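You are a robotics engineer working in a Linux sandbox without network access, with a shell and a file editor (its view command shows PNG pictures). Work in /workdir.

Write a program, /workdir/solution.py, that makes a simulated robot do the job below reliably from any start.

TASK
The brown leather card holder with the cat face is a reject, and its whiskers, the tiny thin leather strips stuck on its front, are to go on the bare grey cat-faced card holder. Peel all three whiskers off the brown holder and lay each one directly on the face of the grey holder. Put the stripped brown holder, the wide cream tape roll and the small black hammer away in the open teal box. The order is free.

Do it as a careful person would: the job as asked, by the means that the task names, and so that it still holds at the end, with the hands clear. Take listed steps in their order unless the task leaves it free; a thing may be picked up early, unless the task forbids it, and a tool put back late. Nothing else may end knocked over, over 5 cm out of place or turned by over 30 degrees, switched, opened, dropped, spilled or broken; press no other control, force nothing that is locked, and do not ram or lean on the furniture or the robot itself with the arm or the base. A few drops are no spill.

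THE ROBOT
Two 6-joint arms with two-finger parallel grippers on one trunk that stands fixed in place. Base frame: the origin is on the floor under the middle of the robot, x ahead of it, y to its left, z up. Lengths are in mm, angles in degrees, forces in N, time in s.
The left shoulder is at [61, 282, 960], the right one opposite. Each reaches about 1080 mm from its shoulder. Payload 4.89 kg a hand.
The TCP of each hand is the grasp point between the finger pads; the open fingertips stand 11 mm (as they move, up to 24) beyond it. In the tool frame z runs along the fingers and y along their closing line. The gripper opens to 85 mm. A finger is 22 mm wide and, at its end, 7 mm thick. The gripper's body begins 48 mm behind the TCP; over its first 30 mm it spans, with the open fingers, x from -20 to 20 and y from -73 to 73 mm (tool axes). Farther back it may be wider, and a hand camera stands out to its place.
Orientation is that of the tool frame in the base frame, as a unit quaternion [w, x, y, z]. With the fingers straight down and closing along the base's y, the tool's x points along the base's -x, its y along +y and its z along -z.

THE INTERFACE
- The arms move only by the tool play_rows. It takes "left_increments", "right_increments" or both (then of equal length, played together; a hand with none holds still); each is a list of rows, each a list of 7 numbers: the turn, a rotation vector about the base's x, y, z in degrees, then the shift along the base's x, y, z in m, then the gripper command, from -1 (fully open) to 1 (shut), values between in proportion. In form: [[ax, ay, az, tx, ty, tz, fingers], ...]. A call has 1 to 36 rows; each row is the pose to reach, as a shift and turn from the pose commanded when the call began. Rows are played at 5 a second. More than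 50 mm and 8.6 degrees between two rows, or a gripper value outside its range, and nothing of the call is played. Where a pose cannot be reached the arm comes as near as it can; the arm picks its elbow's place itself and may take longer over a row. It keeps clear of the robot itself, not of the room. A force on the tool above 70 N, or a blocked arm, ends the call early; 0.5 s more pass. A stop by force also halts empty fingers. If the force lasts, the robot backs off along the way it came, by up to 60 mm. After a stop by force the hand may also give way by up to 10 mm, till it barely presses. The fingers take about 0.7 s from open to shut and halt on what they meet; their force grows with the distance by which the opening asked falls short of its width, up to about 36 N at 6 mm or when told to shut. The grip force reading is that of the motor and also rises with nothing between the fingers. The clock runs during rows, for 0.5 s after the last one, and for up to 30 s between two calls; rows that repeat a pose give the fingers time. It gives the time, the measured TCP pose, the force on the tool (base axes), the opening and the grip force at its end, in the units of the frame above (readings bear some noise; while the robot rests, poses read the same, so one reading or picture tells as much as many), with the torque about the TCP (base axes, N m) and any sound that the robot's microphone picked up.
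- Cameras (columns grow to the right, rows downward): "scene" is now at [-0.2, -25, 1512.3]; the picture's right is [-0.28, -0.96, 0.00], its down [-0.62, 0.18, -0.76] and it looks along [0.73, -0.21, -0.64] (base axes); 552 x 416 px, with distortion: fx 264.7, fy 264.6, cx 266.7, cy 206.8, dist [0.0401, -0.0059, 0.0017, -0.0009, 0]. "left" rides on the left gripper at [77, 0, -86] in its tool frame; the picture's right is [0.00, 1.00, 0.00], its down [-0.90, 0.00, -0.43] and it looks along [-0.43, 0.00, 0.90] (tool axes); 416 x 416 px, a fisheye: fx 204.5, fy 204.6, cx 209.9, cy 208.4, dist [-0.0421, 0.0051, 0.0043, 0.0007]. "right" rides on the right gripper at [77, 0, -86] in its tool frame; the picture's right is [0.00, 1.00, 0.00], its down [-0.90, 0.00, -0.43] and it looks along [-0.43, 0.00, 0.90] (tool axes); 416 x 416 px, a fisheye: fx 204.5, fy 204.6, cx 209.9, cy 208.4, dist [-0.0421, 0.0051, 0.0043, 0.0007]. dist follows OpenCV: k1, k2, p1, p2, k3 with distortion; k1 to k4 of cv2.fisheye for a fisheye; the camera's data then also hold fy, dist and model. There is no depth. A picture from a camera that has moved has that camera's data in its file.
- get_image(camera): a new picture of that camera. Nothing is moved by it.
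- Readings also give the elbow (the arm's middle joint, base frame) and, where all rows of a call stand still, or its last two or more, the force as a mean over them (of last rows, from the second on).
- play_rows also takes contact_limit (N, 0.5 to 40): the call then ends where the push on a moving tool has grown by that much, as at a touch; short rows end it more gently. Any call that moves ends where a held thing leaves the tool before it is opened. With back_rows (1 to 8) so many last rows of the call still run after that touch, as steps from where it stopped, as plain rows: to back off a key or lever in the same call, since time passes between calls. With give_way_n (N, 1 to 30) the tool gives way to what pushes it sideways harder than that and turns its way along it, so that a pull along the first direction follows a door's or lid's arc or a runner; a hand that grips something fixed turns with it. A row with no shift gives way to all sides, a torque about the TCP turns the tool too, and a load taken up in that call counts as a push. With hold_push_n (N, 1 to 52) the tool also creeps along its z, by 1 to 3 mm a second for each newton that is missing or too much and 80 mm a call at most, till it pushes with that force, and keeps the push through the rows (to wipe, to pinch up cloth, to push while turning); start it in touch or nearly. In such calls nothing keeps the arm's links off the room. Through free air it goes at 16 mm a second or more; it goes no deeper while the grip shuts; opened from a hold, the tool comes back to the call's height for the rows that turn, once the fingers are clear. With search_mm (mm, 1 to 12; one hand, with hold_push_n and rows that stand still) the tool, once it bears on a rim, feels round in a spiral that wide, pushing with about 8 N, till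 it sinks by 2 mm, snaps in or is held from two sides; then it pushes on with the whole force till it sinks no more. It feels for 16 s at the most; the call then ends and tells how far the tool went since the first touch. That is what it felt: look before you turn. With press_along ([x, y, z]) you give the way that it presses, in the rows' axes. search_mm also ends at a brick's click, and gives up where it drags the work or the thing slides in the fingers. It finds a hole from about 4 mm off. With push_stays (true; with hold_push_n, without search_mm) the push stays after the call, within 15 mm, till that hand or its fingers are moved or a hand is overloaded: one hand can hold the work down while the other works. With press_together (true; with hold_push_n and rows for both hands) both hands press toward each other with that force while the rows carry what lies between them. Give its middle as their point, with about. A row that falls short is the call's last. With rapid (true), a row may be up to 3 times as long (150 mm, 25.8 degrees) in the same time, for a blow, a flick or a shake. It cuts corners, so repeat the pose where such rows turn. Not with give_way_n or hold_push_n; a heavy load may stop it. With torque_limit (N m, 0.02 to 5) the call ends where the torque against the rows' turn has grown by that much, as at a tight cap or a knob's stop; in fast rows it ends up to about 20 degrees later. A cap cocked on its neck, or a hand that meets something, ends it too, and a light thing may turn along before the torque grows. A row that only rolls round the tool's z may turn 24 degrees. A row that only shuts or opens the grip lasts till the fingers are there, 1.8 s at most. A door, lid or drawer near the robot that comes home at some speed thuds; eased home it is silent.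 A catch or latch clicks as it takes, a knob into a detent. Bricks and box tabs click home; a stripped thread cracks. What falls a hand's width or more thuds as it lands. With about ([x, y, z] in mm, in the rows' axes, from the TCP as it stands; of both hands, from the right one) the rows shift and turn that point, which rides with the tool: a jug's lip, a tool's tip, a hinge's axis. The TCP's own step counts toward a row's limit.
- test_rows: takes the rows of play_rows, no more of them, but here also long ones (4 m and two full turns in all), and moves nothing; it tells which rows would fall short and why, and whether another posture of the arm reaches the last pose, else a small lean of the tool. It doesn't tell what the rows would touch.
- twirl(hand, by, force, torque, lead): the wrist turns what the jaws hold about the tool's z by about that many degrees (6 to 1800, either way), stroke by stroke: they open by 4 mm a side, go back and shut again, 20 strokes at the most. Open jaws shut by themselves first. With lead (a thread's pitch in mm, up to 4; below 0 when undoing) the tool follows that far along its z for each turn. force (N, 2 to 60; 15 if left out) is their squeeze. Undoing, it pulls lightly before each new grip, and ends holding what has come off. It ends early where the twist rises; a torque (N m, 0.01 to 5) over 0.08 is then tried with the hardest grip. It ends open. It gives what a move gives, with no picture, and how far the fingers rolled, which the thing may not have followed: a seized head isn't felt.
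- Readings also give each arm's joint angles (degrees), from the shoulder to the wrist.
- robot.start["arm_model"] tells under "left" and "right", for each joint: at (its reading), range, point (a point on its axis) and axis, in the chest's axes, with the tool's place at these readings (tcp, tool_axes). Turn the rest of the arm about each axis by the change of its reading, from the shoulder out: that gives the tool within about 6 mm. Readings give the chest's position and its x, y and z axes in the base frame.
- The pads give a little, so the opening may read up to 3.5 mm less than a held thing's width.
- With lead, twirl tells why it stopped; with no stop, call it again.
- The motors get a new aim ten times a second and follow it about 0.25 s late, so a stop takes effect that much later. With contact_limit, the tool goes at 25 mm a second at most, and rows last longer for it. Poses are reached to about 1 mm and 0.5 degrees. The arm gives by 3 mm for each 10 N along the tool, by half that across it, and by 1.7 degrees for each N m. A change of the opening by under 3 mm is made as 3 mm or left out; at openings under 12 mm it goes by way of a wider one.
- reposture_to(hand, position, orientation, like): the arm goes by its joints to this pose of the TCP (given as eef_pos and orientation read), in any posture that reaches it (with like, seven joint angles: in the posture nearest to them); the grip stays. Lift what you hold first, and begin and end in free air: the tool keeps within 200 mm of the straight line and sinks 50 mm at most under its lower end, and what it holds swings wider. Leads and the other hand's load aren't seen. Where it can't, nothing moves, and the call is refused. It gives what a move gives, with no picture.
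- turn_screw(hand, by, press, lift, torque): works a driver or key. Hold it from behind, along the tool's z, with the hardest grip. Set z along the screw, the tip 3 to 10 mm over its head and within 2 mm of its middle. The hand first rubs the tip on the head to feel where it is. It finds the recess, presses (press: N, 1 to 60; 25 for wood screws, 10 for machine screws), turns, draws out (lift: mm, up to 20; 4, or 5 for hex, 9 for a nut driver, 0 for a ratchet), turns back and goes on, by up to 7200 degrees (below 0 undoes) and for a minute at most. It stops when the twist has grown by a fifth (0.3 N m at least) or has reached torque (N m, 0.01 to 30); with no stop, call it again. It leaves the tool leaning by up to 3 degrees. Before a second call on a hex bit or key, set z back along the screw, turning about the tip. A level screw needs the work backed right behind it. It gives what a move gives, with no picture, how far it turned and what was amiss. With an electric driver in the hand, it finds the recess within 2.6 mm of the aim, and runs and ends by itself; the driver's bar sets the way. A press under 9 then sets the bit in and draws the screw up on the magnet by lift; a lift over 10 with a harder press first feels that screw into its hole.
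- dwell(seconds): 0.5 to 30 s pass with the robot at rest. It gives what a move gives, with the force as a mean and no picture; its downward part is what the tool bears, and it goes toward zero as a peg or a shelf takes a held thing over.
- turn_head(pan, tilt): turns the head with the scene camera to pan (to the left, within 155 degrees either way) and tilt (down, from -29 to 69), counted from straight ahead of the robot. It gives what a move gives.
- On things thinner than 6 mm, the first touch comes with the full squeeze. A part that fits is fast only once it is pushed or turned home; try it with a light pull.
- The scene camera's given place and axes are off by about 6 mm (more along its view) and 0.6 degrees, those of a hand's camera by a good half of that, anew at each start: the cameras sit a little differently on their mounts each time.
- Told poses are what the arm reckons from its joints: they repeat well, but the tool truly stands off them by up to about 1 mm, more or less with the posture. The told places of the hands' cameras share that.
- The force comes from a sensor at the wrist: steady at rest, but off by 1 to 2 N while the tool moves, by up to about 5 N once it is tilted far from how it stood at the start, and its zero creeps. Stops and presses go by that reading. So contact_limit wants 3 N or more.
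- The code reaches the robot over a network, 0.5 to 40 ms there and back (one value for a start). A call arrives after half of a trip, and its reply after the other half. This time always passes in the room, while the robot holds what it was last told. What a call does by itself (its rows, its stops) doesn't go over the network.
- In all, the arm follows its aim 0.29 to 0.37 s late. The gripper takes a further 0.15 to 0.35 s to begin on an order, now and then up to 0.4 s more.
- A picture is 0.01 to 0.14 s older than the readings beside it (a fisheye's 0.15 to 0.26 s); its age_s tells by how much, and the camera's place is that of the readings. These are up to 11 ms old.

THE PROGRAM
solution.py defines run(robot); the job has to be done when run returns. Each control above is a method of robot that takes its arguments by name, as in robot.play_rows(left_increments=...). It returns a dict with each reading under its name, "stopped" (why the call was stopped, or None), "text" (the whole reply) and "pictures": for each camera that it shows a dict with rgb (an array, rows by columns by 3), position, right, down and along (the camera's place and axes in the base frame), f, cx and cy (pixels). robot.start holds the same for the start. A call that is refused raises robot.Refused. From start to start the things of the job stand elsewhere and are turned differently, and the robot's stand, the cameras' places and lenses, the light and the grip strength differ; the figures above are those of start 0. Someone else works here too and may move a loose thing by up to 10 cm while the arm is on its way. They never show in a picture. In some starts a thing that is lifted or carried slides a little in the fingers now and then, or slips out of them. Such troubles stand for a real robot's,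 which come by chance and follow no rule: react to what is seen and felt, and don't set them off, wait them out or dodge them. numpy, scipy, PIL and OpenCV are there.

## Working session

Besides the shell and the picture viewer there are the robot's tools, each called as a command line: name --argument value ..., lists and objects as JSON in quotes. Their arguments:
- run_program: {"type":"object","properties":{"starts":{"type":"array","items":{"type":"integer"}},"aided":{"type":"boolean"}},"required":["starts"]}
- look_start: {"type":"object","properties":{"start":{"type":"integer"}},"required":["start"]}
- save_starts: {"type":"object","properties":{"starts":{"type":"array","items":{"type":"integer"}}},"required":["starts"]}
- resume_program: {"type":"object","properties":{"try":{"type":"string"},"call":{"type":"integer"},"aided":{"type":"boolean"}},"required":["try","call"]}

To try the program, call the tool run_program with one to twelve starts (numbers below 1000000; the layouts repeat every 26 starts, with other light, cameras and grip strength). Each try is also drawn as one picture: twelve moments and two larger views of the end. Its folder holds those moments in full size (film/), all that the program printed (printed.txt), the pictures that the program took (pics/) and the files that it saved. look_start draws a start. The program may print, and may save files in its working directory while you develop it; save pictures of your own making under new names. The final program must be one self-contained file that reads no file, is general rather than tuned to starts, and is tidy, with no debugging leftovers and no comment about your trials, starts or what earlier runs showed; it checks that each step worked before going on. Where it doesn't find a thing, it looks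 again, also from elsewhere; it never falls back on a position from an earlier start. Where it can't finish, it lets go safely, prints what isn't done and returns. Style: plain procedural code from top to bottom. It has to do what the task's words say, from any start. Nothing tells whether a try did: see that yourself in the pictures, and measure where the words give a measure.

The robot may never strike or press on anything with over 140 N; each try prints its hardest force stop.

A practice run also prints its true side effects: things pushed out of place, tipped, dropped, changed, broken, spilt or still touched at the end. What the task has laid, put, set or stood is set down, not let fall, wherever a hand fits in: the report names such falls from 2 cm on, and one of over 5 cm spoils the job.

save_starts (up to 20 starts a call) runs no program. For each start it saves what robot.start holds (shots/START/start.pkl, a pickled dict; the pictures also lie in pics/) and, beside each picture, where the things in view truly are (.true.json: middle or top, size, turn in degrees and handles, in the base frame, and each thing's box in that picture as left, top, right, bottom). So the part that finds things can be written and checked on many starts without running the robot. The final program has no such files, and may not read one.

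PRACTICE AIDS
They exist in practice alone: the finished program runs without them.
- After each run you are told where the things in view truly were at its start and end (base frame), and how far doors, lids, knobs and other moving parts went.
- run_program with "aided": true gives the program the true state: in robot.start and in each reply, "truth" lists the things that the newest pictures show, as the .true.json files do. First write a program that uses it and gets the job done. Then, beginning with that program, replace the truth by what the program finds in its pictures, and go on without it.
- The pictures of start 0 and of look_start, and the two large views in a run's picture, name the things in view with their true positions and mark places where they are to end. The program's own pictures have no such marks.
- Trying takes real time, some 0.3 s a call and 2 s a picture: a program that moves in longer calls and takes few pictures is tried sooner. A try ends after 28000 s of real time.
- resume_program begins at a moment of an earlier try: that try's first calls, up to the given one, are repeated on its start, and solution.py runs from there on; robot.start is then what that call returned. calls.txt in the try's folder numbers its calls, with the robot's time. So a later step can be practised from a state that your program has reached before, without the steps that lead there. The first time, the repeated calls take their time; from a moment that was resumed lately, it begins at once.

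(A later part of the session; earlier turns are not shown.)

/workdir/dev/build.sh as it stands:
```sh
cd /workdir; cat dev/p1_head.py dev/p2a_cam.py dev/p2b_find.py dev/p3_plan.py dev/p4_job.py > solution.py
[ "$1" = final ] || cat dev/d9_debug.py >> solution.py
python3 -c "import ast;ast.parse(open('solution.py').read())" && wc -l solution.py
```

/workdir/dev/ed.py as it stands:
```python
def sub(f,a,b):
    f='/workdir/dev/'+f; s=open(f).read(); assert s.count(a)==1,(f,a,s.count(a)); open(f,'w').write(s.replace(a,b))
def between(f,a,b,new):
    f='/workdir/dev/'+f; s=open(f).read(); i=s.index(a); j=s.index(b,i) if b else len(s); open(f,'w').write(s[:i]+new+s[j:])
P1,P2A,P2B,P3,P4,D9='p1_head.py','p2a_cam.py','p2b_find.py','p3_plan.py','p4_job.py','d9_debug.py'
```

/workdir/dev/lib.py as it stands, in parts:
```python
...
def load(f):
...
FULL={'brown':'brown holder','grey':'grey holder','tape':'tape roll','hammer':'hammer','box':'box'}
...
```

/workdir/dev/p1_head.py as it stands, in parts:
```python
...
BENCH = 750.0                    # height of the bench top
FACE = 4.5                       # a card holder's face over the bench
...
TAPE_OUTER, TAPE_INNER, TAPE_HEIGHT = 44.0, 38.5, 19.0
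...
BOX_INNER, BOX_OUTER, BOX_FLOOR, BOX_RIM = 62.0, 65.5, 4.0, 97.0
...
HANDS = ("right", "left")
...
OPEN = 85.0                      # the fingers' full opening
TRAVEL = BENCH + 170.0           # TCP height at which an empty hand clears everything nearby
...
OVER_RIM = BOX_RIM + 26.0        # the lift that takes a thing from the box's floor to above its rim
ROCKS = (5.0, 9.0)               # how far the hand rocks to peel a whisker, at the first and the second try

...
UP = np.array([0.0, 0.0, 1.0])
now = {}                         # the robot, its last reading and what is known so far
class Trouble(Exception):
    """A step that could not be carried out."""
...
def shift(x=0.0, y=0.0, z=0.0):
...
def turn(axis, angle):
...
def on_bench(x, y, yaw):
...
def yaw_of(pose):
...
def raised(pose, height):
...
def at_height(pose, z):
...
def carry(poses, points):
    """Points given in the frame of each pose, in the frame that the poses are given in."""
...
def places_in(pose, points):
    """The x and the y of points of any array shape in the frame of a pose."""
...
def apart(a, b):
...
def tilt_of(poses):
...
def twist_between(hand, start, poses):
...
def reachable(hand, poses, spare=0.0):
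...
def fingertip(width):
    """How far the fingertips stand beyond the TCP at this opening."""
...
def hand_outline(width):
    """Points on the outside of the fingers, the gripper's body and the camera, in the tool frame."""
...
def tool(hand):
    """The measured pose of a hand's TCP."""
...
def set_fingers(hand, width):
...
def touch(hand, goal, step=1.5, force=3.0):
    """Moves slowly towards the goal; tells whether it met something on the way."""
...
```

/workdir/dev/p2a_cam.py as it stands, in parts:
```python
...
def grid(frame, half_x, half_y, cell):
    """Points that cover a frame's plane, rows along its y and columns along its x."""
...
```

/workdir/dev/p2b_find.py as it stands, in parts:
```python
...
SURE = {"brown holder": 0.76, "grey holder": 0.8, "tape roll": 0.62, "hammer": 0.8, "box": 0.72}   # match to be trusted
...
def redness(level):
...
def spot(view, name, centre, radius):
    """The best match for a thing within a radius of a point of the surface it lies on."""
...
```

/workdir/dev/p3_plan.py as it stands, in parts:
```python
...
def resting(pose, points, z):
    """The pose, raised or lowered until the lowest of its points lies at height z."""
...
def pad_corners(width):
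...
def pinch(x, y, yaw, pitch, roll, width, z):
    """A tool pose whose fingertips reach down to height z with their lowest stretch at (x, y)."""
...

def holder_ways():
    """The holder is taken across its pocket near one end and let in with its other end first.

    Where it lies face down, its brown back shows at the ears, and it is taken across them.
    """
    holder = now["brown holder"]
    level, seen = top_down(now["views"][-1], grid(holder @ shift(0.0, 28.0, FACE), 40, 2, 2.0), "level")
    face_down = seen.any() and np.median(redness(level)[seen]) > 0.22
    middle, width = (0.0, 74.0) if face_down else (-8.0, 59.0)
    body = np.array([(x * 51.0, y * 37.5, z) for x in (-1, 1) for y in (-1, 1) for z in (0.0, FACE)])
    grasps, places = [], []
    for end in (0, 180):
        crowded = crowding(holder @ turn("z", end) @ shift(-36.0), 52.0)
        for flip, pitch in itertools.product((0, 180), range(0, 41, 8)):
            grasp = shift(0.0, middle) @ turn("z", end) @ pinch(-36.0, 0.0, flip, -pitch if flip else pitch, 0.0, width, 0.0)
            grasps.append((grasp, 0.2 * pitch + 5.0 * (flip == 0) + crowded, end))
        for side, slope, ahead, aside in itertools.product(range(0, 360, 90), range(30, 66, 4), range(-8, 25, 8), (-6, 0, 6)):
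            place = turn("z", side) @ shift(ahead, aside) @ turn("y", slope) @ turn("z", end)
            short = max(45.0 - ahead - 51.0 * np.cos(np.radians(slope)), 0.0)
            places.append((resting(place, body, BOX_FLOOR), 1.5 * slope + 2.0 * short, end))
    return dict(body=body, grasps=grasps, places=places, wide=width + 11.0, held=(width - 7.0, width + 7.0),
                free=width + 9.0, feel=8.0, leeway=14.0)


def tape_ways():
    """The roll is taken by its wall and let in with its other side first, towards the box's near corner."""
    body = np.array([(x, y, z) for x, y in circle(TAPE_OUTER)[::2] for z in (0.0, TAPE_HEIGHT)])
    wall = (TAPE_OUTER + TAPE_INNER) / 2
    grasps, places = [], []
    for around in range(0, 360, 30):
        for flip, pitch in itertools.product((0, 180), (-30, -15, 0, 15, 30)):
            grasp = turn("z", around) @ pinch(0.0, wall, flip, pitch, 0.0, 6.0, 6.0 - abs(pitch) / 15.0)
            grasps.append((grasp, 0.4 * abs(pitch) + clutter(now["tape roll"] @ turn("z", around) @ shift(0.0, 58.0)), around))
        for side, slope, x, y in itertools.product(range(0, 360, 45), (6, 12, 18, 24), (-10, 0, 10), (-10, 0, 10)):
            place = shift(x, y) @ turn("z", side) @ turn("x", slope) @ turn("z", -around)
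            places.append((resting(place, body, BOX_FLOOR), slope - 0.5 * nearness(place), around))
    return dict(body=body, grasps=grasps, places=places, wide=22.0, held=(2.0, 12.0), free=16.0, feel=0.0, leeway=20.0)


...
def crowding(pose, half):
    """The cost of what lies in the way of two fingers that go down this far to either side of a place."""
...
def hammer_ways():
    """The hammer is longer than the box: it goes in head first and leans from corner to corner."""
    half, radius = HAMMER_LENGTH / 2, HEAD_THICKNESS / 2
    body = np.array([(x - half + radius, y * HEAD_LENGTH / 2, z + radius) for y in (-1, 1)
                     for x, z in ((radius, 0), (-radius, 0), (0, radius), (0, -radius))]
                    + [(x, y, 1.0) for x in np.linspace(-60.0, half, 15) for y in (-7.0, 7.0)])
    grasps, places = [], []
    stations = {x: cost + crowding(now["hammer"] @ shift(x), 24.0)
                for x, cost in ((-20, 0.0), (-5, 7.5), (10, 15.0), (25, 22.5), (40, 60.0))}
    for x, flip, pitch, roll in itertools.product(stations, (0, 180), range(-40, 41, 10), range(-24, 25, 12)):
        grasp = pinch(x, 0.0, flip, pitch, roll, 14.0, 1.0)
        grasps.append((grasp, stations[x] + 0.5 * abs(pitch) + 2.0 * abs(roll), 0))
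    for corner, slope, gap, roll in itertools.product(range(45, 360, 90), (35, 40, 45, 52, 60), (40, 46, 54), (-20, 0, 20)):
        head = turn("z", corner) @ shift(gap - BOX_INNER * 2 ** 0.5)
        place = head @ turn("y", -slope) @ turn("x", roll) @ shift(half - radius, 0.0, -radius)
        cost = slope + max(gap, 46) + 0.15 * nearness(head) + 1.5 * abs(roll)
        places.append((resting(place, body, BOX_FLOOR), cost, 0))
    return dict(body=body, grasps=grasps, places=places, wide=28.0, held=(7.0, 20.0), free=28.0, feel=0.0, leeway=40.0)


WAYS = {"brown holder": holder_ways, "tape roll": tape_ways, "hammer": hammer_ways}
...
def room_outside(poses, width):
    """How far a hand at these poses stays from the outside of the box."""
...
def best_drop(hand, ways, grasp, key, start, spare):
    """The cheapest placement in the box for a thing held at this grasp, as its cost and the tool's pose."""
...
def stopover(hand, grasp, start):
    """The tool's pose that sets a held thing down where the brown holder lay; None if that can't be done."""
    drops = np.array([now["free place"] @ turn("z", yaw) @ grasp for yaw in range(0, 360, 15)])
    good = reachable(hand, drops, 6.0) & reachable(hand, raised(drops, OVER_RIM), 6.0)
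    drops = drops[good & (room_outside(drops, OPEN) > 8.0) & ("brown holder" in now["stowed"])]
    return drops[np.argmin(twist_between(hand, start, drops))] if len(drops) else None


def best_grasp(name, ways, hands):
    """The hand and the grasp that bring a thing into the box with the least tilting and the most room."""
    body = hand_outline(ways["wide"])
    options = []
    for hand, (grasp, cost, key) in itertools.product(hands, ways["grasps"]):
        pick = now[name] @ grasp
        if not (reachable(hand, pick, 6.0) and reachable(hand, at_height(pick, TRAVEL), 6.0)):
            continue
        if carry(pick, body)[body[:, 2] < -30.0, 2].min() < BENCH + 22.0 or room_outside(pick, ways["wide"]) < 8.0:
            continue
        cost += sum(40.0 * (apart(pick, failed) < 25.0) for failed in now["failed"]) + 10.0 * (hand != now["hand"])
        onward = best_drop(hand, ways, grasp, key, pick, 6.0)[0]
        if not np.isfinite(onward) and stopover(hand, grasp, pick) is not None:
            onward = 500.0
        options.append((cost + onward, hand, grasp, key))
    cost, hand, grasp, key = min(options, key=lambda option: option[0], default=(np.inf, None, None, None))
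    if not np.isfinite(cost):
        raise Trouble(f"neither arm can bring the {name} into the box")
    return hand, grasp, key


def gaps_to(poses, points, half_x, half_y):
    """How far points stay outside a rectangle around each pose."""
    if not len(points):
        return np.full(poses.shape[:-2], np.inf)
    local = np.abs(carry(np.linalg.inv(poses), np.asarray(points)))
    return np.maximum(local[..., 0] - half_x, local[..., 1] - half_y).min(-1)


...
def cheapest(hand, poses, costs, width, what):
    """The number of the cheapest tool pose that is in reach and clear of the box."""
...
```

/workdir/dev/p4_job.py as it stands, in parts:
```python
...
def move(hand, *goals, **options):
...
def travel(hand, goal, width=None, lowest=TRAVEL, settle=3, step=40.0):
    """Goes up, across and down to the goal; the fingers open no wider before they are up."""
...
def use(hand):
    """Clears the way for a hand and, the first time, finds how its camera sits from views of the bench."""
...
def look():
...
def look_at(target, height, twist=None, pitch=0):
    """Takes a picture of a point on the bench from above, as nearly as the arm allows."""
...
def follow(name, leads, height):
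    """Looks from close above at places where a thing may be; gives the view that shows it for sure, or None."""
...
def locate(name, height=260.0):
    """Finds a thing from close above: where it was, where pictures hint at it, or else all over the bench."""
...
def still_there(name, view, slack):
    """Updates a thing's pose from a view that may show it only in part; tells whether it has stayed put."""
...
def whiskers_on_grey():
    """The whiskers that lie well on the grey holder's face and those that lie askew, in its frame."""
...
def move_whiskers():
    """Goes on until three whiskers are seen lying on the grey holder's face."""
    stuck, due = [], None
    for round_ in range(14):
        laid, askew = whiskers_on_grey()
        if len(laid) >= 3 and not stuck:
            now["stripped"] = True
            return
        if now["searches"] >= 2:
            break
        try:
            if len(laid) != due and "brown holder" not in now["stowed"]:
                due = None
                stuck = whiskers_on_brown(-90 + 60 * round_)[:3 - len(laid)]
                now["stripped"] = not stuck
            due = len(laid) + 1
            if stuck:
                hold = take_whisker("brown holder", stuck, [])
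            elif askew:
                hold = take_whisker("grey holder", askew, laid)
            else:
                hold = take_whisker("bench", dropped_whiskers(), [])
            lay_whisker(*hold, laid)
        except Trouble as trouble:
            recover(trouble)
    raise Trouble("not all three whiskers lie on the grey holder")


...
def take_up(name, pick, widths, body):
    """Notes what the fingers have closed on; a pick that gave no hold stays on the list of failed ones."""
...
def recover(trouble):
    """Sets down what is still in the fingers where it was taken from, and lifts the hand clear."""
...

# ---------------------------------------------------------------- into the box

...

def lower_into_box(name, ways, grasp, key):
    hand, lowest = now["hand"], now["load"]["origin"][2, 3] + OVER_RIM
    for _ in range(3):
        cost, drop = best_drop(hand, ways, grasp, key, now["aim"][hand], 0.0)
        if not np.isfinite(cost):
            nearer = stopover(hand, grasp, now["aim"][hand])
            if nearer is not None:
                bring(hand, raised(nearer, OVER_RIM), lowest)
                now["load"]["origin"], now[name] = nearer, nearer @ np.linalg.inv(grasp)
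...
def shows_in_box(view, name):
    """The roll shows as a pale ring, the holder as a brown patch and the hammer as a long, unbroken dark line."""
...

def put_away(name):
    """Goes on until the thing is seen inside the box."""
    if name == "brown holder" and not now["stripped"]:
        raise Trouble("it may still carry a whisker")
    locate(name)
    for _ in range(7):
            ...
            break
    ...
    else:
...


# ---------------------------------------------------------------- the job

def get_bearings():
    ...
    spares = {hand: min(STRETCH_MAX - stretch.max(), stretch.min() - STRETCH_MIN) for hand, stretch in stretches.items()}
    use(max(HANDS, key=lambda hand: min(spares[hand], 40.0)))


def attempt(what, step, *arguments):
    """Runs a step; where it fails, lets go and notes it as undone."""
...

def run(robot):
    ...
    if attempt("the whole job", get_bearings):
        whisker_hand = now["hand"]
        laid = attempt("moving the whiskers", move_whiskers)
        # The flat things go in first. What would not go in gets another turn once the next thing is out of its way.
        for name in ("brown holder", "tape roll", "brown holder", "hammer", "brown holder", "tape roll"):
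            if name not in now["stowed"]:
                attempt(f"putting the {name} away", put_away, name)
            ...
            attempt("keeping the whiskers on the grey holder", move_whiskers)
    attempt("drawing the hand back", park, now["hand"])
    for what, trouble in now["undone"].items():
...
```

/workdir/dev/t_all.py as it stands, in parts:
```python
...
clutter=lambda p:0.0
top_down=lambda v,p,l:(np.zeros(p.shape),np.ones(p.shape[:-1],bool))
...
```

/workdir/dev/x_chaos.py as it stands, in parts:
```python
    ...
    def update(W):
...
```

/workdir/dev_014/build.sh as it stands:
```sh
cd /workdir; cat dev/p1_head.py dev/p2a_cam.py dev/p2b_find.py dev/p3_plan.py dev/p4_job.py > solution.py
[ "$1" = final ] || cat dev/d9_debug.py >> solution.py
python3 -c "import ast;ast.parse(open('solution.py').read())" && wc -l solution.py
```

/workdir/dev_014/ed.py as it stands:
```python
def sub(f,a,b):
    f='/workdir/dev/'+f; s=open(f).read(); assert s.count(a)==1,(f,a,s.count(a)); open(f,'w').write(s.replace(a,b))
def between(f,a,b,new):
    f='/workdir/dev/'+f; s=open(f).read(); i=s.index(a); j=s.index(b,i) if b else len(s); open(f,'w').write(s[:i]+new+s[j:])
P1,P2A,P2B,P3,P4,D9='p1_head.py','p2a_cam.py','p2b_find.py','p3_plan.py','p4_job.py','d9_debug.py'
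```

```bash
cd /workdir && for r in 017 018 021 025 028; do python3 dev/t_story.py $r 2>&1 | cut -c1-330; done | head -70
```

```text
== 017_start0
 <69 w26.0> <98 w26.0> <125 w26.0> <159 w58.8>
 167.3 ! the box is not where it was B(725 57 755 t175) H(910 -201 758 t0) <348 w6.8> <407 w12.1> H(892 24 817 t30)
== 017_start11
 <70 w25.8> <98 w25.8> <124 w25.8> <157 w58.9>
 158.9 ! the held thing left the tool; the commanded  B(645 76 753 t0) H(963 -214 758 t0) <177 w58.9>
 182.8 ! the held thing left the tool; the commanded  W(744 -24 757 t19) B(780 14 754 t176) <352 w6.8> <402 w14.8> H(922 -12 816 t29)
== 017_start12
 <68 w26.1> <96 w26.1> <123 w26.1> <155 w58.9>
 162.1 ! the held thing left the tool; the commanded  B(779 73 850 t0) H(835 -199 758 t0) <266 w6.6>
 280.8 ! the tape roll stopped short of the box's flo <311 w6.6>
 326.1 ! the tape roll stopped short of the box's flo <358 w6.6>
 373.7 ! the tape roll stopped short of the box's flo <406 w6.6>
 421.5 ! the tape roll stopped short of the box's flo <454 w6.6>
 469.2 ! the tape roll stopped short of the box's flo <501 w6.6>
 516.5 ! the tape roll stopped short of the box's flo <549 w6.6>
 564.3 ! the tape roll stopped short of the box's flo B(776 73 850 t0) <610 w15.2> B(771 79 850 t0) H(836 77 805 t37)
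== 017_start15
 <69 w25.9> <97 w25.9> <124 w25.9> <156 w58.9> <193 w6.8> <239 w12.1>
== 017_start16
 <68 w26.0>
  73.5 ! the held thing left the tool; the commanded  W(654 94 753 t0) B(540 185 753 t0) H(824 -154 758 t0) <121 w26.0> <151 w26.0> <200 w20.8>
 200.5 ! the whisker is not between the fingers <262 w22.0>
 262.3 ! the whisker is not between the fingers W(651 100 753 t0) <312 w20.8>
 312.8 ! the whisker is not between the fingers <374 w20.0>
 374.9 ! the whisker is not between the fingers W(644 109 753 t0)
 458.2 ! a whisker is nowhere to be seen
 536.7 ! a whisker is nowhere to be seen <561 w58.8> B(808 90 757 t0) <607 w6.8> <654 w12.0> B(807 94 757 t0) H(802 97 804 t39)
== 017_start4
 <70 w26.0> <97 w26.0> <123 w26.0> <155 w58.9> <192 w6.9> <237 w12.0>
== 018_start0
 <51 w6.8> <120 w58.8> <161 w6.5> <208 w12.1> <253 w58.8>
== 018_start11
 <50 w6.8> <93 w14.8> <130 w58.9> <160 w6.8> <198 w14.8> <235 w58.9>
== 018_start12
 <50 w6.6> <98 w15.2> <141 w58.9> <179 w6.6> <223 w15.2> <266 w59.3>
== 018_start16
 <51 w6.8> <100 w12.0> <143 w58.8> <175 w6.8> <219 w12.0> <243 w58.8>
== 021_start21
 <71 w26.0> <97 w26.0> <121 w26.0> <152 w58.7> <186 w6.8> <233 w12.0>
== 021_start22
 <70 w26.0> <95 w26.0> <119 w26.0> <151 w58.8> <211 w6.8> <259 w15.2>
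== 021_start23
 <68 w25.9> <92 w25.9> <116 w25.9> <147 w58.9> <206 w6.7> <256 w15.2>
== 021_start24
 <70 w25.9> <95 w25.9>
 100.1 ! the grey holder is not where it was <224 w6.7> <263 w12.2>
== 021_start25
 <72 w25.9>
  74.2 ! the held thing left the tool; the commanded  <113 w25.9> <136 w25.9> <162 w25.9> <192 w58.9> <251 w6.8> <300 w15.1>
== 021_start42
 <69 w26.1> <93 w26.1>
  98.7 ! the grey holder is not where it was <216 w6.4> <267 w11.9>
== 025_start26
 <66 w25.9> <92 w25.9> <117 w25.9> <149 w58.8> <209 w6.3> <271 w11.8>
 276.0 ! the held thing left the tool; the commanded 
 286.0 ! neither arm can bring the hammer into the bo
 289.3 ! neither arm can bring the hammer into the bo
 292.7 ! neither arm can bring the hammer into the bo
 296.0 ! neither arm can bring the hammer into the bo
 299.2 ! neither arm can bring the hammer into the bo
 302.5 ! neither arm can bring the hammer into the bo
== 025_start27
 <68 w25.8> <92 w25.8> <119 w25.8> <151 w58.9> <191 w6.8> <236 w12.2>
== 025_start28
 <70 w25.9> <96 w7.3> <100 w3.5> <126 w25.9> <157 w58.9> <198 w6.8> <246 w14.9>
== 025_start29
 <71 w26.1> <96 w26.1> <124 w26.1> <156 w58.9> <195 w6.7> <237 w11.9>
== 025_start30
 <71 w26.0> <96 w26.0> <123 w26.0> <156 w58.8>
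```

```bash
cd /workdir && cp -r dev dev_029 && python3 - <<'E'
exec(open('dev/ed.py').read())
sub(P1,'''ROCKS = (5.0''','''HEMMED = 1000.0                  # the cost of a grasp for which the fingers have no room
ROCKS = (5.0''')
between(P3,'def holder_ways','def tape_ways','''def holder_ways():
    """The holder is taken across its pocket, best near one end, and let in with its other end first.

    Where it lies face down, its brown back shows at the ears, and it is taken across them.
    """
    holder = now["brown holder"]
    level, seen = top_down(now["views"][-1], grid(holder @ shift(0.0, 28.0, FACE), 40, 2, 2.0), "level")
    face_down = seen.any() and np.median(redness(level)[seen]) > 0.22
    middle, width = (0.0, 74.0) if face_down else (-8.0, 59.0)
    body = np.array([(x * 51.0, y * 37.5, z) for x in (-1, 1) for y in (-1, 1) for z in (0.0, FACE)])
    floor = BOX_FLOOR + TAPE_HEIGHT * ("tape roll" in now["stowed"])
    grasps, places = [], []
    for end in (0, 180):
        for x, cost in ((-36.0, 0.0), (-8.0, 60.0)):
            cost += crowding(holder @ turn("z", end) @ shift(x), 52.0)
            for flip, pitch in itertools.product((0, 180), range(0, 41, 8)):
                grasp = pinch(x, 0.0, flip, -pitch if flip else pitch, 0.0, width, 0.0)
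                grasps.append((shift(0.0, middle) @ turn("z", end) @ grasp, cost + 0.2 * pitch + 5.0 * (flip == 0), end))
        for side, slope, ahead, aside in itertools.product(range(0, 360, 90), range(14, 66, 4), range(-8, 25, 8), (-6, 0, 6)):
            place = turn("z", side) @ shift(ahead, aside) @ turn("y", slope) @ turn("z", end)
            short = max(45.0 - ahead - 51.0 * np.cos(np.radians(slope)), 0.0)
            places.append((resting(place, body, floor), 1.5 * slope + 2.0 * short, end))
    return dict(body=body, grasps=grasps, places=places, wide=width + 11.0, held=(width - 7.0, width + 7.0),
                free=width + 9.0, feel=8.0, leeway=14.0)


''')
sub(P3,'''    drops = drops[good & (room_outside(drops, OPEN) > 8.0) & ("brown holder" in now["stowed"])]
''','''    vacant = "brown holder" in now["stowed"] or apart(now["brown holder"], now["free place"]) > 60.0
    drops = drops[good & vacant & (room_outside(drops, OPEN) > 8.0)]
''')
between(P3,'def best_grasp','def gaps_to','''def on_the_rim(pose):
    return pose[2, 3] > BENCH + BOX_RIM / 2


def best_grasp(name, ways, hands):
    """The cost, the hand and the grasp that bring a thing into the box with the least tilting and the most room."""
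    body, least_room = hand_outline(ways["wide"]), -2.0 if on_the_rim(now[name]) else 8.0
    options = []
    for hand, (grasp, cost, key) in itertools.product(hands, ways["grasps"]):
        pick = now[name] @ grasp
        if not (reachable(hand, pick, 6.0) and reachable(hand, at_height(pick, TRAVEL), 6.0)):
            continue
        if carry(pick, body)[body[:, 2] < -30.0, 2].min() < BENCH + 22.0:
            continue
        tips = carry(np.array([pick] + now["failed"]), fingertip(ways["wide"]) * UP[None])[:, 0]
        if room_outside(pick, ways["wide"]) < least_room or np.any(np.linalg.norm(tips[1:] - tips[0], axis=1) < 18.0):
            cost += HEMMED
        onward = best_drop(hand, ways, grasp, key, pick, 6.0)[0]
        if not np.isfinite(onward) and stopover(hand, grasp, pick) is not None:
            onward = HEMMED / 2
        options.append((cost + onward + 10.0 * (hand != now["hand"]), hand, grasp, key))
    best = min(options, key=lambda option: option[0], default=[np.inf])
    if not np.isfinite(best[0]):
        raise Trouble(f"neither arm can bring the {name} into the box")
    return best


''')
between(P4,'# ---------------------------------------------------------------- into the box','def lower_into_box','''# ---------------------------------------------------------------- after a fall

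def slide(start, end):
    """Sets the shut fingertips down on what lies at a point, or holds them there, and draws them to another."""
    hand = now["hand"]
    poses = np.array([pinch(*start[:2], yaw, pitch, 0.0, 0.0, start[2])
                      for yaw in range(0, 360, 15) for pitch in range(0, 46, 15)])
    way = shift(*end - start)
    costs = tilt_of(poses) + np.where(reachable(hand, way @ poses, 4.0) & (room_outside(way @ poses, 0.0) > 8.0), 0.0, np.inf)
    pose = poses[cheapest(hand, poses, costs, 0.0, "a fallen thing")]
    travel(hand, raised(pose, 30.0), 0.0)
    touch(hand, pose, step=3.0)
    touch(hand, way @ now["aim"][hand], step=5.0, force=8.0)
    move(hand, raised(now["aim"][hand], 30.0), step=10.0)


def slide_clear(name):
    """Slides a thing that the fingers can't get around towards open ground."""
    ways = [on_bench(*now[name][:2, 3], yaw) for yaw in range(0, 360, 30)]
    way = min(ways, key=lambda way: clutter(way @ shift(80.0) @ turn("z", 90)) - 0.3 * apart(way @ shift(80.0), now["box"]))
    slide(way[:3, 3], (way @ shift(35.0))[:3, 3])
    now["failed"].clear()


def topple():
    """Looks at the box's walls from outside, and wipes along one that is partly hidden by something leaning on it."""
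    sides = [now["box"] @ turn("z", yaw) for yaw in range(0, 360, 90)]
    covers = []
    for side in sides:
        wall = grid(side @ shift(BOX_OUTER, 0.0, 45.0) @ turn("y", 90), 30, 57, 3.0)
        level, seen = top_down(look_at((side @ shift(130.0))[:3, 3], 230.0), wall, "level")
        covers.append(np.mean(seen & (redness(level) > -0.15)))
    side = sides[np.argmax(covers)]
    away = -np.sign(places_in(side, now["grey holder"][:3, 3])[1])
    if max(covers) > 0.05:
        slide(*carry(side, np.array([(BOX_OUTER + 16.0, y * away, 12.0) for y in (-125.0, 105.0)])))


def slide_box_back(stood):
    """Pinches a wall of the box and slides it back towards where it stood before something fell against it."""
    hand, box = now["hand"], now["box"]
    way, spin = stood[:3, 3] - box[:3, 3], (yaw_of(stood) - yaw_of(box) + 45.0) % 90.0 - 45.0
    if np.linalg.norm(way) < 30.0 and abs(spin) < 18.0:
        return
    goal = shift(*way * min(40.0 / np.linalg.norm(way), 1.0)) @ box @ turn("z", np.clip(spin, -24.0, 24.0))
    grasps = np.array([turn("z", side) @ pinch(0.0, (BOX_INNER + BOX_OUTER) / 2, flip, pitch, 0.0, 3.0, BOX_RIM - 12.0)
                       for side in range(0, 360, 90) for flip in (0, 180) for pitch in (-20, 0, 20)])
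    good = np.all([reachable(hand, poses, 6.0) for poses in (box @ grasps, goal @ grasps, raised(box @ grasps, 50.0))], 0)
    for grasp in sorted(grasps[good], key=lambda grasp: tilt_of(grasp) + 0.1 * twist_between(hand, now["aim"][hand], box @ grasp)):
        travel(hand, raised(box @ grasp, 50.0), 20.0, lowest=TRAVEL)
        if not touch(hand, box @ grasp, step=4.0):
            set_fingers(hand, 0.0)
            touch(hand, goal @ grasp, step=4.0, force=12.0)
            set_fingers(hand, 20.0)
            move(hand, raised(now["aim"][hand], 50.0), step=15.0)
            locate("box", 290.0)
            return


# ---------------------------------------------------------------- into the box

def take(name):
    """Grips a thing in a way that lets it go into the box; gives that way."""
    hand = best_grasp(name, WAYS[name](), HANDS)[1]
    if hand != now["hand"]:
        use(hand)
        locate("box", 290.0)
        locate(name)
    ways = WAYS[name]()
    cost, hand, grasp, key = best_grasp(name, ways, [hand])
    if cost > HEMMED:
        slide_clear(name)
        raise Trouble(f"the fingers had no room around the {name}")
    travel(hand, raised(now[name] @ grasp, 60.0), ways["wide"])
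    if not still_there(name, look(), 10.0):
        raise Trouble(f"the {name} was moved")
    pick = now[name] @ grasp
    now["failed"].append(pick)
    deepest = raised(pick, 0.0 if on_the_rim(now[name]) else -ways["feel"])
    if touch(hand, raised(pick, 12.0), step=5.0, force=6.0) or touch(hand, deepest, step=2.0):
        # The fingers reach farther as they close.
        open_, closed = (carry(pick, pad_corners(width))[:, 2].min() for width in (ways["wide"], np.mean(ways["held"])))
        if now["aim"][hand][2, 3] > pick[2, 3] + closed - open_ + ways["short"]:
            raise Trouble(f"the fingers came down on something beside the {name}")
        move(hand, raised(now["aim"][hand], max(open_ - closed - 0.8, 0.0)))
    set_fingers(hand, 0.0)
    take_up(name, pick, ways["held"], carry(np.linalg.inv(grasp), ways["body"]))
    return ways, grasp, key


''')
sub(P3,'free=width + 9.0, feel=8.0, leeway=14.0)','free=width + 9.0, feel=8.0, short=2.2, leeway=14.0)')
sub(P3,'free=16.0, feel=0.0, leeway=20.0)','free=16.0, feel=0.0,\n                short=6.0, leeway=20.0)')
sub(P3,'free=28.0, feel=0.0, leeway=40.0)','free=28.0, feel=0.0,\n                short=6.0, leeway=40.0)')
between(P4,'def put_away','# ---------------------------------------------------------------- the job','''def is_in_box(name, leads):
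    """Looks into the box, and for a thing where it may have fallen; notes where it lies if it is not inside."""
    view = locate("box", 290.0)
    if leads:
        pose, match = spot(view, name, raised(now["box"], BOX_RIM)[:3, 3], 90.0)
        leads = [pose] * bool(match > 0.9 * SURE[name]) + leads
    if follow(name, leads, 260.0) is None:
        if shows_in_box(view, name):
            return True
        try:
            locate(name)
        except Trouble:
            topple()
            locate(name)
    return np.abs(places_in(now["box"], now[name][:3, 3])).max() < BOX_INNER and not on_the_rim(now[name])


def put_away(name):
    """Goes on until the thing is seen inside the box."""
    if name == "brown holder" and not now["stripped"]:
        raise Trouble("it may still carry a whisker")
    locate(name)
    stood = None
    for _ in range(12):
        leads = []
        try:
            lower_into_box(name, *take(name))
        except Trouble as trouble:
            leads = [now[name], on_bench(*tool(now["hand"])[:2, 3], 0.0)]
            if now["load"] and stood is None:
                stood = now["box"]
            recover(trouble)
        if is_in_box(name, leads):
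            break
    else:
        raise Trouble(f"the {name} is not in the box")
    now["stowed"].append(name)
    if stood is not None:
        slide_box_back(stood)


''')
sub(P4,'''        laid = attempt("moving the whiskers", move_whiskers)
        # The flat things go in first. What would not go in gets another turn once the next thing is out of its way.
        for name in ("brown holder", "tape roll", "brown holder", "hammer", "brown holder", "tape roll"):
''','''        # The roll lies in the holder's way to the box, so it goes in first; the hammer leans over both.
        attempt("putting the tape roll away", put_away, "tape roll")
        laid = attempt("taking up the whisker hand", use, whisker_hand) and attempt("moving the whiskers", move_whiskers)
        for name in ("brown holder", "tape roll", "hammer", "brown holder"):
''')
E
cat dev/t_all.py; sh dev/build.sh
```

```text
exec(open('/workdir/dev/lib.py').read())
L=pickle.load(open('/workdir/dev/layouts.pk','rb'))
clutter=lambda p:0.0
top_down=lambda v,p,l:(np.zeros(p.shape),np.ones(p.shape[:-1],bool))
for k in sorted(L):
    if len(sys.argv)>1 and str(k) not in sys.argv[1:]: continue
    if 'box' not in L[k]: L[k]['box']=L[k]['brown']@np.linalg.inv(L[7]['brown'])@L[7]['box']
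    for n in WAYS: now.pop(n,None)
    now.update({FULL[n]:p for n,p in L[k].items()}); now.update(views=[0],failed=[],hand='right',stowed=[]); now['free place']=now['brown holder']
    out='%2d'%k
    for name in WAYS:
        if name not in now: continue
        w=WAYS[name]()
        for OVER_RIM in (115.0,123.0):
            try:
                h,g,key=best_grasp(name,w,HANDS); c,d=best_drop(h,w,g,key,now[name]@g,6.0); out+=' %s%s %3.0f t%2.0f/%2.0f'%(name[0],h[0],c,tilt_of(g),tilt_of(d))
            except Trouble: out+=' none'
        out+=' |'
    print(out,flush=True)
1557 solution.py
```

```bash
cd /workdir && python3 - <<'E'
exec(open('dev/ed.py').read())
between(P4,'''    use(max(HANDS, key=lambda hand: min(spares''','def attempt','''    now["whisker hand"] = max(HANDS, key=lambda hand: min(spares[hand], 40.0))


''')
sub(P4,'''    stuck, due = [], None
''','''    use(now["whisker hand"])
    stuck, due = [], None
''')
between(P4,'''        whisker_hand = now["hand"]''','''    attempt("drawing the hand back"''','''        # The roll lies in the holder's way to the box, so it goes in first. The hammer leans over both.
        attempt("putting the tape roll away", put_away, "tape roll")
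        laid = attempt("moving the whiskers", move_whiskers)
        for name in ("brown holder", "tape roll", "hammer", "brown holder"):
            if name not in now["stowed"]:
                attempt(f"putting the {name} away", put_away, name)
        if laid:
            attempt("keeping the whiskers on the grey holder", move_whiskers)
''')
open('dev/t_all.py','w').write('''exec(open('/workdir/dev/lib.py').read())
L=pickle.load(open('/workdir/dev/layouts.pk','rb'))
clutter=lambda p:0.0
top_down=lambda v,p,l:(np.zeros(p.shape),np.ones(p.shape[:-1],bool))
for k in sorted(L):
    if len(sys.argv)>1 and str(k) not in sys.argv[1:]: continue
    if 'box' not in L[k]: L[k]['box']=L[k]['brown']@np.linalg.inv(L[7]['brown'])@L[7]['box']
    for n in WAYS: now.pop(n,None)
    now.update({FULL[n]:p for n,p in L[k].items()}); now.update(views=[0],failed=[],hand='right',stowed=[]); now['free place']=now['brown holder']
    out='%2d'%k
    for name in ('tape roll','brown holder','hammer'):
        if name not in now: continue
        t0=time.time(); w=WAYS[name]()
        try:
            c,h,g,key=best_grasp(name,w,HANDS); _,d=best_drop(h,w,g,key,now[name]@g,6.0); o=np.linalg.inv(now['box'])@d@np.linalg.inv(g)
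            out+=' %s%s %3.0f t%2.0f/%2.0f s%2.0f %.0fs'%(name[0],h[0],c,tilt_of(g),tilt_of(d),180-tilt_of(o),time.time()-t0)
        except Trouble: out+=' none'
        out+=' |'; now['stowed'].append(name)
    print(out,flush=True)
''')
E
sh dev/build.sh; time python3 dev/t_all.py
```

```text
1557 solution.py
 0 tl  24 t 0/12 s12 2s | br  54 t32/ 6 s26 1s | hr 129 t30/10 s40 1s |
 1 tr  14 t 0/12 s12 3s | br  45 t24/ 2 s22 2s | hr 113 t30/10 s40 3s |
 2 tr  14 t 0/12 s12 2s | br  45 t24/ 2 s22 1s | hr 109 t40/ 0 s40 3s |
 3 tr  14 t 0/12 s12 2s | br  45 t24/ 2 s22 2s | hr 105 t30/10 s40 3s |
 4 tr  21 t 0/18 s18 2s | br  51 t32/10 s22 1s | hr 124 t30/10 s40 2s |
 5 tr  37 t15/23 s18 2s | br  59 t32/10 s22 1s | hr 128 t 0/45 s45 1s |
 6 tr  24 t 0/24 s24 2s | br  54 t32/ 6 s26 1s | hr 126 t30/10 s40 1s |
 7 tr  14 t 0/12 s12 2s | br  45 t24/ 2 s22 1s | hr 115 t40/ 0 s40 3s |
 8 tr  14 t 0/12 s12 3s | br  45 t24/ 2 s22 2s | hr 111 t40/ 5 s45 3s |
 9 tr  14 t 0/12 s12 3s | br  45 t24/ 2 s22 2s | hr 108 t40/ 5 s45 3s |
10 tl  24 t 0/12 s12 2s | br  52 t24/ 2 s22 2s | hl 125 t40/ 5 s45 3s |
11 tr  37 t15/23 s18 1s | br  59 t32/10 s22 1s | hr 153 t12/46 s45 1s |
12 tl  24 t 0/12 s12 2s | br  54 t32/ 6 s26 1s | hr 118 t30/10 s40 2s |
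13 tl  24 t 0/12 s12 2s | br  54 t32/ 6 s26 1s | hr 162 t16/51 s40 2s |
14 tr  14 t 0/12 s12 3s | br  45 t24/ 2 s22 2s | hr 109 t30/10 s40 3s |
15 tr  21 t 0/18 s18 1s | br  51 t32/10 s22 1s | hr 120 t30/10 s40 2s |
16 tl  24 t 0/12 s12 2s | br  52 t24/ 2 s22 1s | hr 121 t30/10 s40 2s |
17 tl  24 t 0/12 s12 2s | br  52 t24/ 2 s22 1s | hr 125 t10/30 s40 4s |
18 tl  24 t 0/12 s12 3s | br  54 t32/ 6 s26 2s | hr 119 t30/10 s40 3s |
19 tl  24 t 0/12 s12 2s | bl  55 t24/ 2 s22 1s | hr 135 t10/30 s40 2s |
20 tr  83 t30/35 s18 1s | br  80 t 0/38 s38 0s | hr 166 t20/40 s60 1s |
21 tr  14 t 0/12 s12 3s | br  45 t24/ 2 s22 2s | hr 106 t30/10 s40 4s |
22 tl  31 t 0/18 s18 1s | bl  57 t32/ 6 s26 1s | hr 136 t10/30 s40 1s |
23 tr  37 t15/23 s18 1s | br  59 t32/10 s22 1s | hr 133 t10/55 s45 1s |
24 tr  14 t 0/12 s12 2s | br  45 t24/ 2 s22 2s | hr 107 t40/ 5 s45 2s |
25 tr  21 t 0/18 s18 2s | br  45 t24/ 2 s22 1s | hr 119 t40/ 0 s40 2s |
real	2m23.204s
user	2m20.141s
sys	0m1.040s
```

```bash
cd /workdir && sh dev/build.sh && python3 dev/mk_resume.py 029_start41 52 "['tape roll']" <<'E'
locate("box", 290.0)
attempt("holder", put_away, "brown holder")
attempt("hammer", put_away, "hammer")
print(whiskers_on_grey()[0].__len__(), now["undone"])
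E
```

```text
1557 solution.py
```

resume_program --try "029_start41" --call 170 --aided true

```text
start 41: the program ran to its end; ended at 653 s after 127 calls; force stops 0; side effects: none; picture: runs/030_start41/film.png
truly, at the start (base frame, mm): cat card holder middle [720.0, -84.0, 753.0], turned -59.0 degrees; brown cat holder middle [609.0, 43.0, 753.0], turned -45.0 degrees; double-sided tape roll middle [773.0, 72.0, 762.0], turned -45.0 degrees; small hammer middle [891.0, -304.0, 758.0], turned -86.0 degrees; leather offcut middle [498.0, 167.0, 752.0], turned -45.0 degrees; leather offcut middle [483.0, 166.0, 752.0], turned -45.0 degrees; leather offcut middle [487.0, 150.0, 752.0], turned -45.0 degrees; leather offcut middle [457.0, 209.0, 751.0], turned -45.0 degrees; leather offcut middle [445.0, 174.0, 751.0], turned -45.0 degrees; leather offcut middle [463.0, 152.0, 750.0], turned -45.0 degrees; tape liner scrap middle [425.0, 190.0, 752.0], turned -45.0 degrees; leather offcut middle [424.0, 200.0, 751.0], turned -45.0 degrees; thread wisp middle [424.0, 181.0, 750.0], turned -45.0 degrees; folded leather liner sheet middle [684.0, 307.0, 759.0], its own corners [[446.0, 333.0, 758.0], [448.0, 330.0, 757.0], [664.0, 545.0, 757.0], [661.0, 548.0, 759.0]], 52% lying open; folded faux leather middle [697.0, 302.0, 758.0], its own corners [[565.0, 222.0, 761.0], [447.0, 328.0, 754.0], [664.0, 545.0, 755.0], [661.0, 548.0, 761.0]], 59% lying open; faux leather sheet middle [695.0, 307.0, 753.0], its own corners [[462.0, 338.0, 753.0], [722.0, 65.0, 753.0], [928.0, 281.0, 753.0], [667.0, 542.0, 753.0]], 100% lying open
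truly, at the end (base frame, mm): crooked brown whisker middle [691.0, -69.0, 756.0], turned -1.0 degrees; cat card holder middle [720.0, -84.0, 753.0], turned -59.0 degrees; brown whisker middle [710.0, -59.0, 756.0], turned -58.0 degrees; brown whisker middle [728.0, -110.0, 756.0], turned 167.0 degrees; brown cat holder middle [722.0, -24.0, 758.0], turned 140.0 degrees; double-sided tape roll middle [860.0, -47.0, 763.0], turned -20.0 degrees; small hammer middle [891.0, -47.0, 816.0], turned 1.0 degrees; leather nose middle [714.0, -88.0, 755.0], turned -59.0 degrees; brown nose middle [726.0, -18.0, 758.0], turned 140.0 degrees; gift box middle [874.0, -46.0, 798.0], turned -45.0 degrees; tape liner scrap middle [842.0, -197.0, 750.0], turned -25.0 degrees; table drawer middle [775.0, -106.0, 651.0], slid to 0.0 (shut 0.0, open 280.0); six-prong pricking iron middle [996.0, -152.0, 768.0], turned 41.0 degrees; leather patch middle [997.0, 12.0, 756.0], turned -30.0 degrees; order note middle [1076.0, -179.0, 751.0], its own corners [[1012.0, -175.0, 750.0], [1093.0, -241.0, 750.0], [1140.0, -183.0, 750.0], [1058.0, -118.0, 754.0]], 100% lying open; pattern sheet middle [1102.0, -94.0, 750.0], its own corners [[1059.0, -142.0, 752.0], [1132.0, -151.0, 750.0], [1144.0, -46.0, 750.0], [1071.0, -38.0, 750.0]], 100% lying open
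truly, parts that move: table drawer slides from 0 (shut) to 280 (open) mm: 0 at the start, 0 to 0 on the way, 0 at the end; rivet press lever turns from 0 (shut) to 55 (open) degrees: -0 at the start, -0 to -0 on the way, -0 at the end; rivet press ram slides from 0 (shut) to 26 (open) mm: -0 at the start, -0 to -0 on the way, -0 at the end; hot stamp lever turns from 0 (shut) to 55 (open) degrees: -0 at the start, -0 to -0 on the way, -0 at the end; hot stamp ram slides from 0 (shut) to 26 (open) mm: -0 at the start, -0 to -0 on the way, -0 at the end
Traceback (most recent call last):
  File "solution.py", line 1555, in run
    try: _run(robot)
         ~~~~^^^^^^^
  File "solution.py", line 1576, in _resume
    print(whiskers_on_grey()[0].__len__(), now["undone"])
          ~~~~~~~~~~~~~~~~^^
  File "solution.py", line 1122, in whiskers_on_grey
    view = locate("grey holder", 150.0)
  File "solution.py", line 1058, in locate
    raise Trouble(f"the {name} is nowhere to be seen")
<run_path>.Trouble: the grey holder is nowhere to be seen

end 653 s
```

```bash
cd /workdir && python3 dev/show.py 030_start41 0 470 'brown c|cat card' | cut -c1-170 | grep -v "recover\|release" | head -40
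```

```text
 353.5 LOOK 01_locate-follow car(720 -84 753 y-59) brc(722 -24 758 y140 t6)
 353.5   spot box (872.9 -48.0 750.0 y45) 0.86
 355.8 LOOK 02_put_away-locate-follow car(720 -84 753 y-59) brc(722 -24 758 y140 t6)
 355.8   spot brown holder (721.0 -24.2 750.0 y140) 0.69
 355.8   spot brown holder (721.1 -24.1 750.0 y140) 0.69
 359.0 LOOK 03_put_away-locate-follow car(720 -84 753 y-59) brc(722 -24 758 y140 t6)
 359.0   spot brown holder (732.4 -12.1 750.0 y-41) 0.70
 359.0   spot brown holder (732.4 -12.3 750.0 y-41) 0.70
 363.2 LOOK 04_put_away-locate car(720 -84 753 y-59) brc(722 -24 758 y140 t6)
 363.2   spot brown holder (733.3 -11.9 750.0 y-41) 0.74
 366.4 LOOK 05_put_away-locate-follow car(720 -84 753 y-59) brc(722 -24 758 y140 t6)
 366.4   spot brown holder (732.3 -12.4 750.0 y-40) 0.70
 366.4   spot brown holder (732.2 -12.5 750.0 y-41) 0.70
 372.3 LOOK 06_put_away-locate-follow car(720 -84 753 y-59) brc(722 -24 758 y140 t6)
 372.3   spot brown holder (720.8 -24.0 750.0 y140) 0.69
 372.3   spot brown holder (720.9 -24.3 750.0 y140) 0.69
 376.3 LOOK 07_put_away-locate car(720 -84 753 y-59) brc(722 -24 758 y140 t6)
 376.3   spot brown holder (719.6 -25.8 750.0 y137) 0.67
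 380.1 LOOK 08_put_away-locate-follow car(720 -84 753 y-59) brc(722 -24 758 y140 t6)
 380.1   spot brown holder (720.6 -24.4 750.0 y140) 0.66
 380.1   spot brown holder (720.3 -24.5 750.0 y139) 0.66
 391.4 LOOK 09_put_away-locate-follow car(720 -84 753 y-59) brc(722 -24 758 y140 t6)
 391.4   spot brown holder (721.3 -24.4 750.0 y140) 0.71
 391.4   spot brown holder (721.2 -24.7 750.0 y141) 0.71
 395.4 LOOK 10_put_away-locate car(720 -84 753 y-59) brc(722 -24 758 y140 t6)
 395.4   spot brown holder (721.5 -25.3 750.0 y142) 0.78
 399.4 LOOK 11_put_away-locate-follow car(720 -84 753 y-59) brc(722 -24 758 y140 t6)
 399.4   spot brown holder (721.2 -24.5 750.0 y140) 0.71
 399.4   spot brown holder (720.8 -24.7 750.0 y140) 0.71
 404.9 LOOK 12_put_away-locate-follow car(720 -84 753 y-59) brc(722 -24 758 y140 t6)
 404.9   spot brown holder (732.0 -12.3 750.0 y-41) 0.71
 404.9   spot brown holder (732.1 -12.3 750.0 y-41) 0.71
 409.5 LOOK 13_put_away-locate car(720 -84 753 y-59) brc(722 -24 758 y140 t6)
 409.5   spot brown holder (732.4 -10.4 750.0 y-41) 0.70
 413.4 LOOK 14_put_away-locate-follow car(720 -84 753 y-59) brc(722 -24 758 y140 t6)
 413.4   spot brown holder (731.7 -12.3 750.0 y-40) 0.70
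 413.4   spot brown holder (731.7 -12.2 750.0 y-40) 0.70
 418.9 LOOK 15_put_away-locate-follow car(720 -84 753 y-59) brc(722 -24 758 y140 t6)
 418.9   spot brown holder (732.1 -12.7 750.0 y-40) 0.68
 418.9   spot brown holder (732.4 -12.6 750.0 y-41) 0.68
```

```bash
cd /workdir && cat > dev/t_pics.py <<'E'
import sys,pickle,glob,cv2,numpy as np
run=sys.argv[1]; ims=[]
for n in sys.argv[2:]:
    f=glob.glob(f'/workdir/runs/{run}/{int(n):02d}_*.pkl')[0]; d=pickle.load(open(f,'rb'))
    im=np.ascontiguousarray(np.asarray(d['pic']['rgb'])[30:300,70:350,::-1]); im=cv2.resize(im,None,fx=1.5,fy=1.5,interpolation=cv2.INTER_CUBIC)
    cv2.putText(im,str(n),(5,25),0,0.8,(0,255,255),2); ims.append(im)
while len(ims)%3: ims.append(ims[0]*0)
cv2.imwrite('/workdir/v.png',np.vstack([np.hstack(ims[i:i+3]) for i in range(0,len(ims),3)]))
E
python3 dev/t_pics.py 030_start41 1 2 3 4 5 6
```

```text
(no output)
```

View /workdir/v.png

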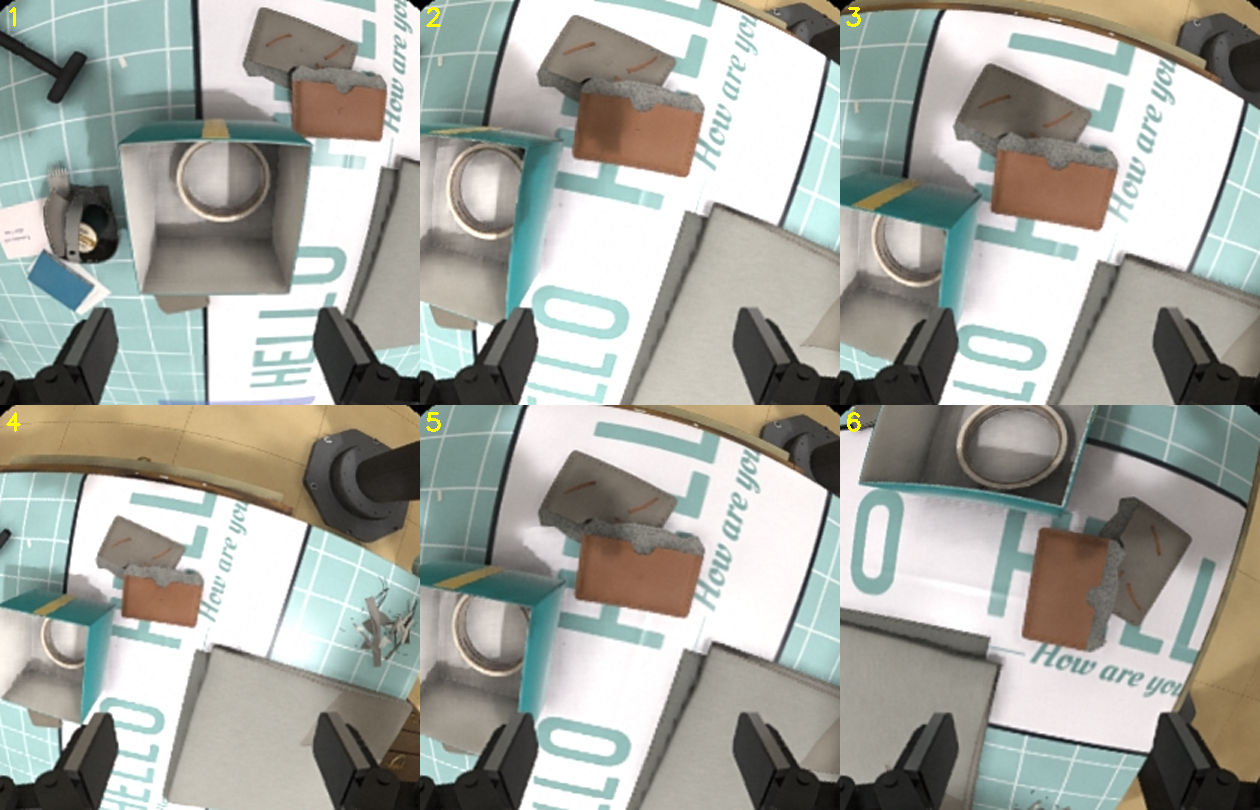

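```bash
cd /workdir && python3 - <<'E'
import glob,re,numpy as np
res={}
for f in glob.glob('runs/0[123]*/log.txt'):
    if int(f[5:8])<19: continue
    tr={}
    for l in open(f):
        if 'LOOK' in l and "[(" in l:
            for n,c,y,t in eval(l[l.index(' [')+1:]): tr[n]=c
        m=re.search(r'spot (brown holder|hammer|grey holder|tape roll) \((\S+) (\S+) (\S+) y\S+\) (\S+)',l)
        if m:
            k={'brown holder':'brown cat','hammer':'small ham','grey holder':'cat card ','tape roll':'double-si'}[m.group(1)]
            if k in tr and np.hypot(float(m.group(2))-tr[k][0],float(m.group(3))-tr[k][1])>70 and float(m.group(2))>180: res.setdefault(m.group(1),[]).append((float(m.group(5)),f[5:16],l[:6].strip(),m.group(2),m.group(3)))
for k,v in res.items(): print(k,len(v),sorted(v)[::-1][:9])
E
grep "spot grey" runs/030_start41/log.txt | head -5
```

```text
brown holder 81 [(0.65, '028_start31', '687.4', '1552.6', '-426.9'), (0.65, '028_start31', '654.6', '1555.4', '-595.3'), (0.64, '028_start31', '687.4', '1467.0', '-613.2'), (0.64, '028_start31', '666.3', '1300.5', '-495.0'), (0.63, '028_start31', '670.8', '1486.6', '-628.9'), (0.63, '028_start31', '650.8', '1517.2', '-631.7'), (0.62, '028_start31', '674.6', '1551.6', '-427.2'), (0.6, '028_start31', '654.6', '1300.4', '-492.6'), (0.6, '028_start31', '483.9', '373.5', '276.2')]
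tape roll 58 [(0.34, '019_start12', '194.4', '1066.4', '15.9'), (0.32, '026_start25', '577.2', '1064.7', '-56.1'), (0.32, '019_start16', '383.5', '1331.8', '213.6'), (0.31, '019_start17', '299.9', '1030.9', '49.4'), (0.29, '019_start12', '235.8', '1055.9', '1.9'), (0.28, '026_start25', '499.2', '531.0', '-96.3'), (0.27, '019_start19', '196.2', '1378.4', '-171.6'), (0.25, '026_start25', '361.1', '432.7', '15.3'), (0.23, '026_start31', '334.7', '672.8', '74.6')]
hammer 74 [(0.84, '028_start11', '365.8', '990.4', '474.0'), (0.84, '019_start11', '234.4', '989.2', '475.7'), (0.83, '028_start16', '631.9', '510.8', '192.0'), (0.81, '019_start16', '419.9', '776.3', '342.8'), (0.8, '028_start16', '631.9', '498.6', '180.1'), (0.79, '028_start16', '631.9', '944.5', '624.2'), (0.79, '019_start12', '264.7', '1191.7', '404.9'), (0.78, '028_start31', '500.5', '955.3', '441.0'), (0.78, '026_start12', '395.9', '1007.8', '225.2')]
grey holder 24 [(0.71, '030_start41', '570.9', '1014.5', '-123.5'), (0.71, '028_start36', '159.4', '930.1', '145.9'), (0.68, '030_start41', '559.3', '996.6', '14.1'), (0.67, '028_start36', '165.0', '977.2', '-7.2'), (0.64, '028_start36', '88.3', '938.1', '34.7'), (0.61, '030_start41', '574.6', '1009.3', '-115.3'), (0.61, '030_start41', '574.6', '1009.1', '-115.0'), (0.59, '028_start36', '143.3', '838.9', '-340.1'), (0.58, '030_start41', '555.7', '1012.3', '-130.5')]
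 515.0   spot grey holder (720.1 -84.7 750.0 y-59) 0.68
 515.0   spot grey holder (720.3 -85.0 750.0 y-59) 0.68
 522.0   spot grey holder (720.3 -85.0 750.0 y-59) 0.68
 522.0   spot grey holder (720.3 -85.1 750.0 y-59) 0.68
 525.6   spot grey holder (720.9 -85.1 750.0 y-59) 0.68
```

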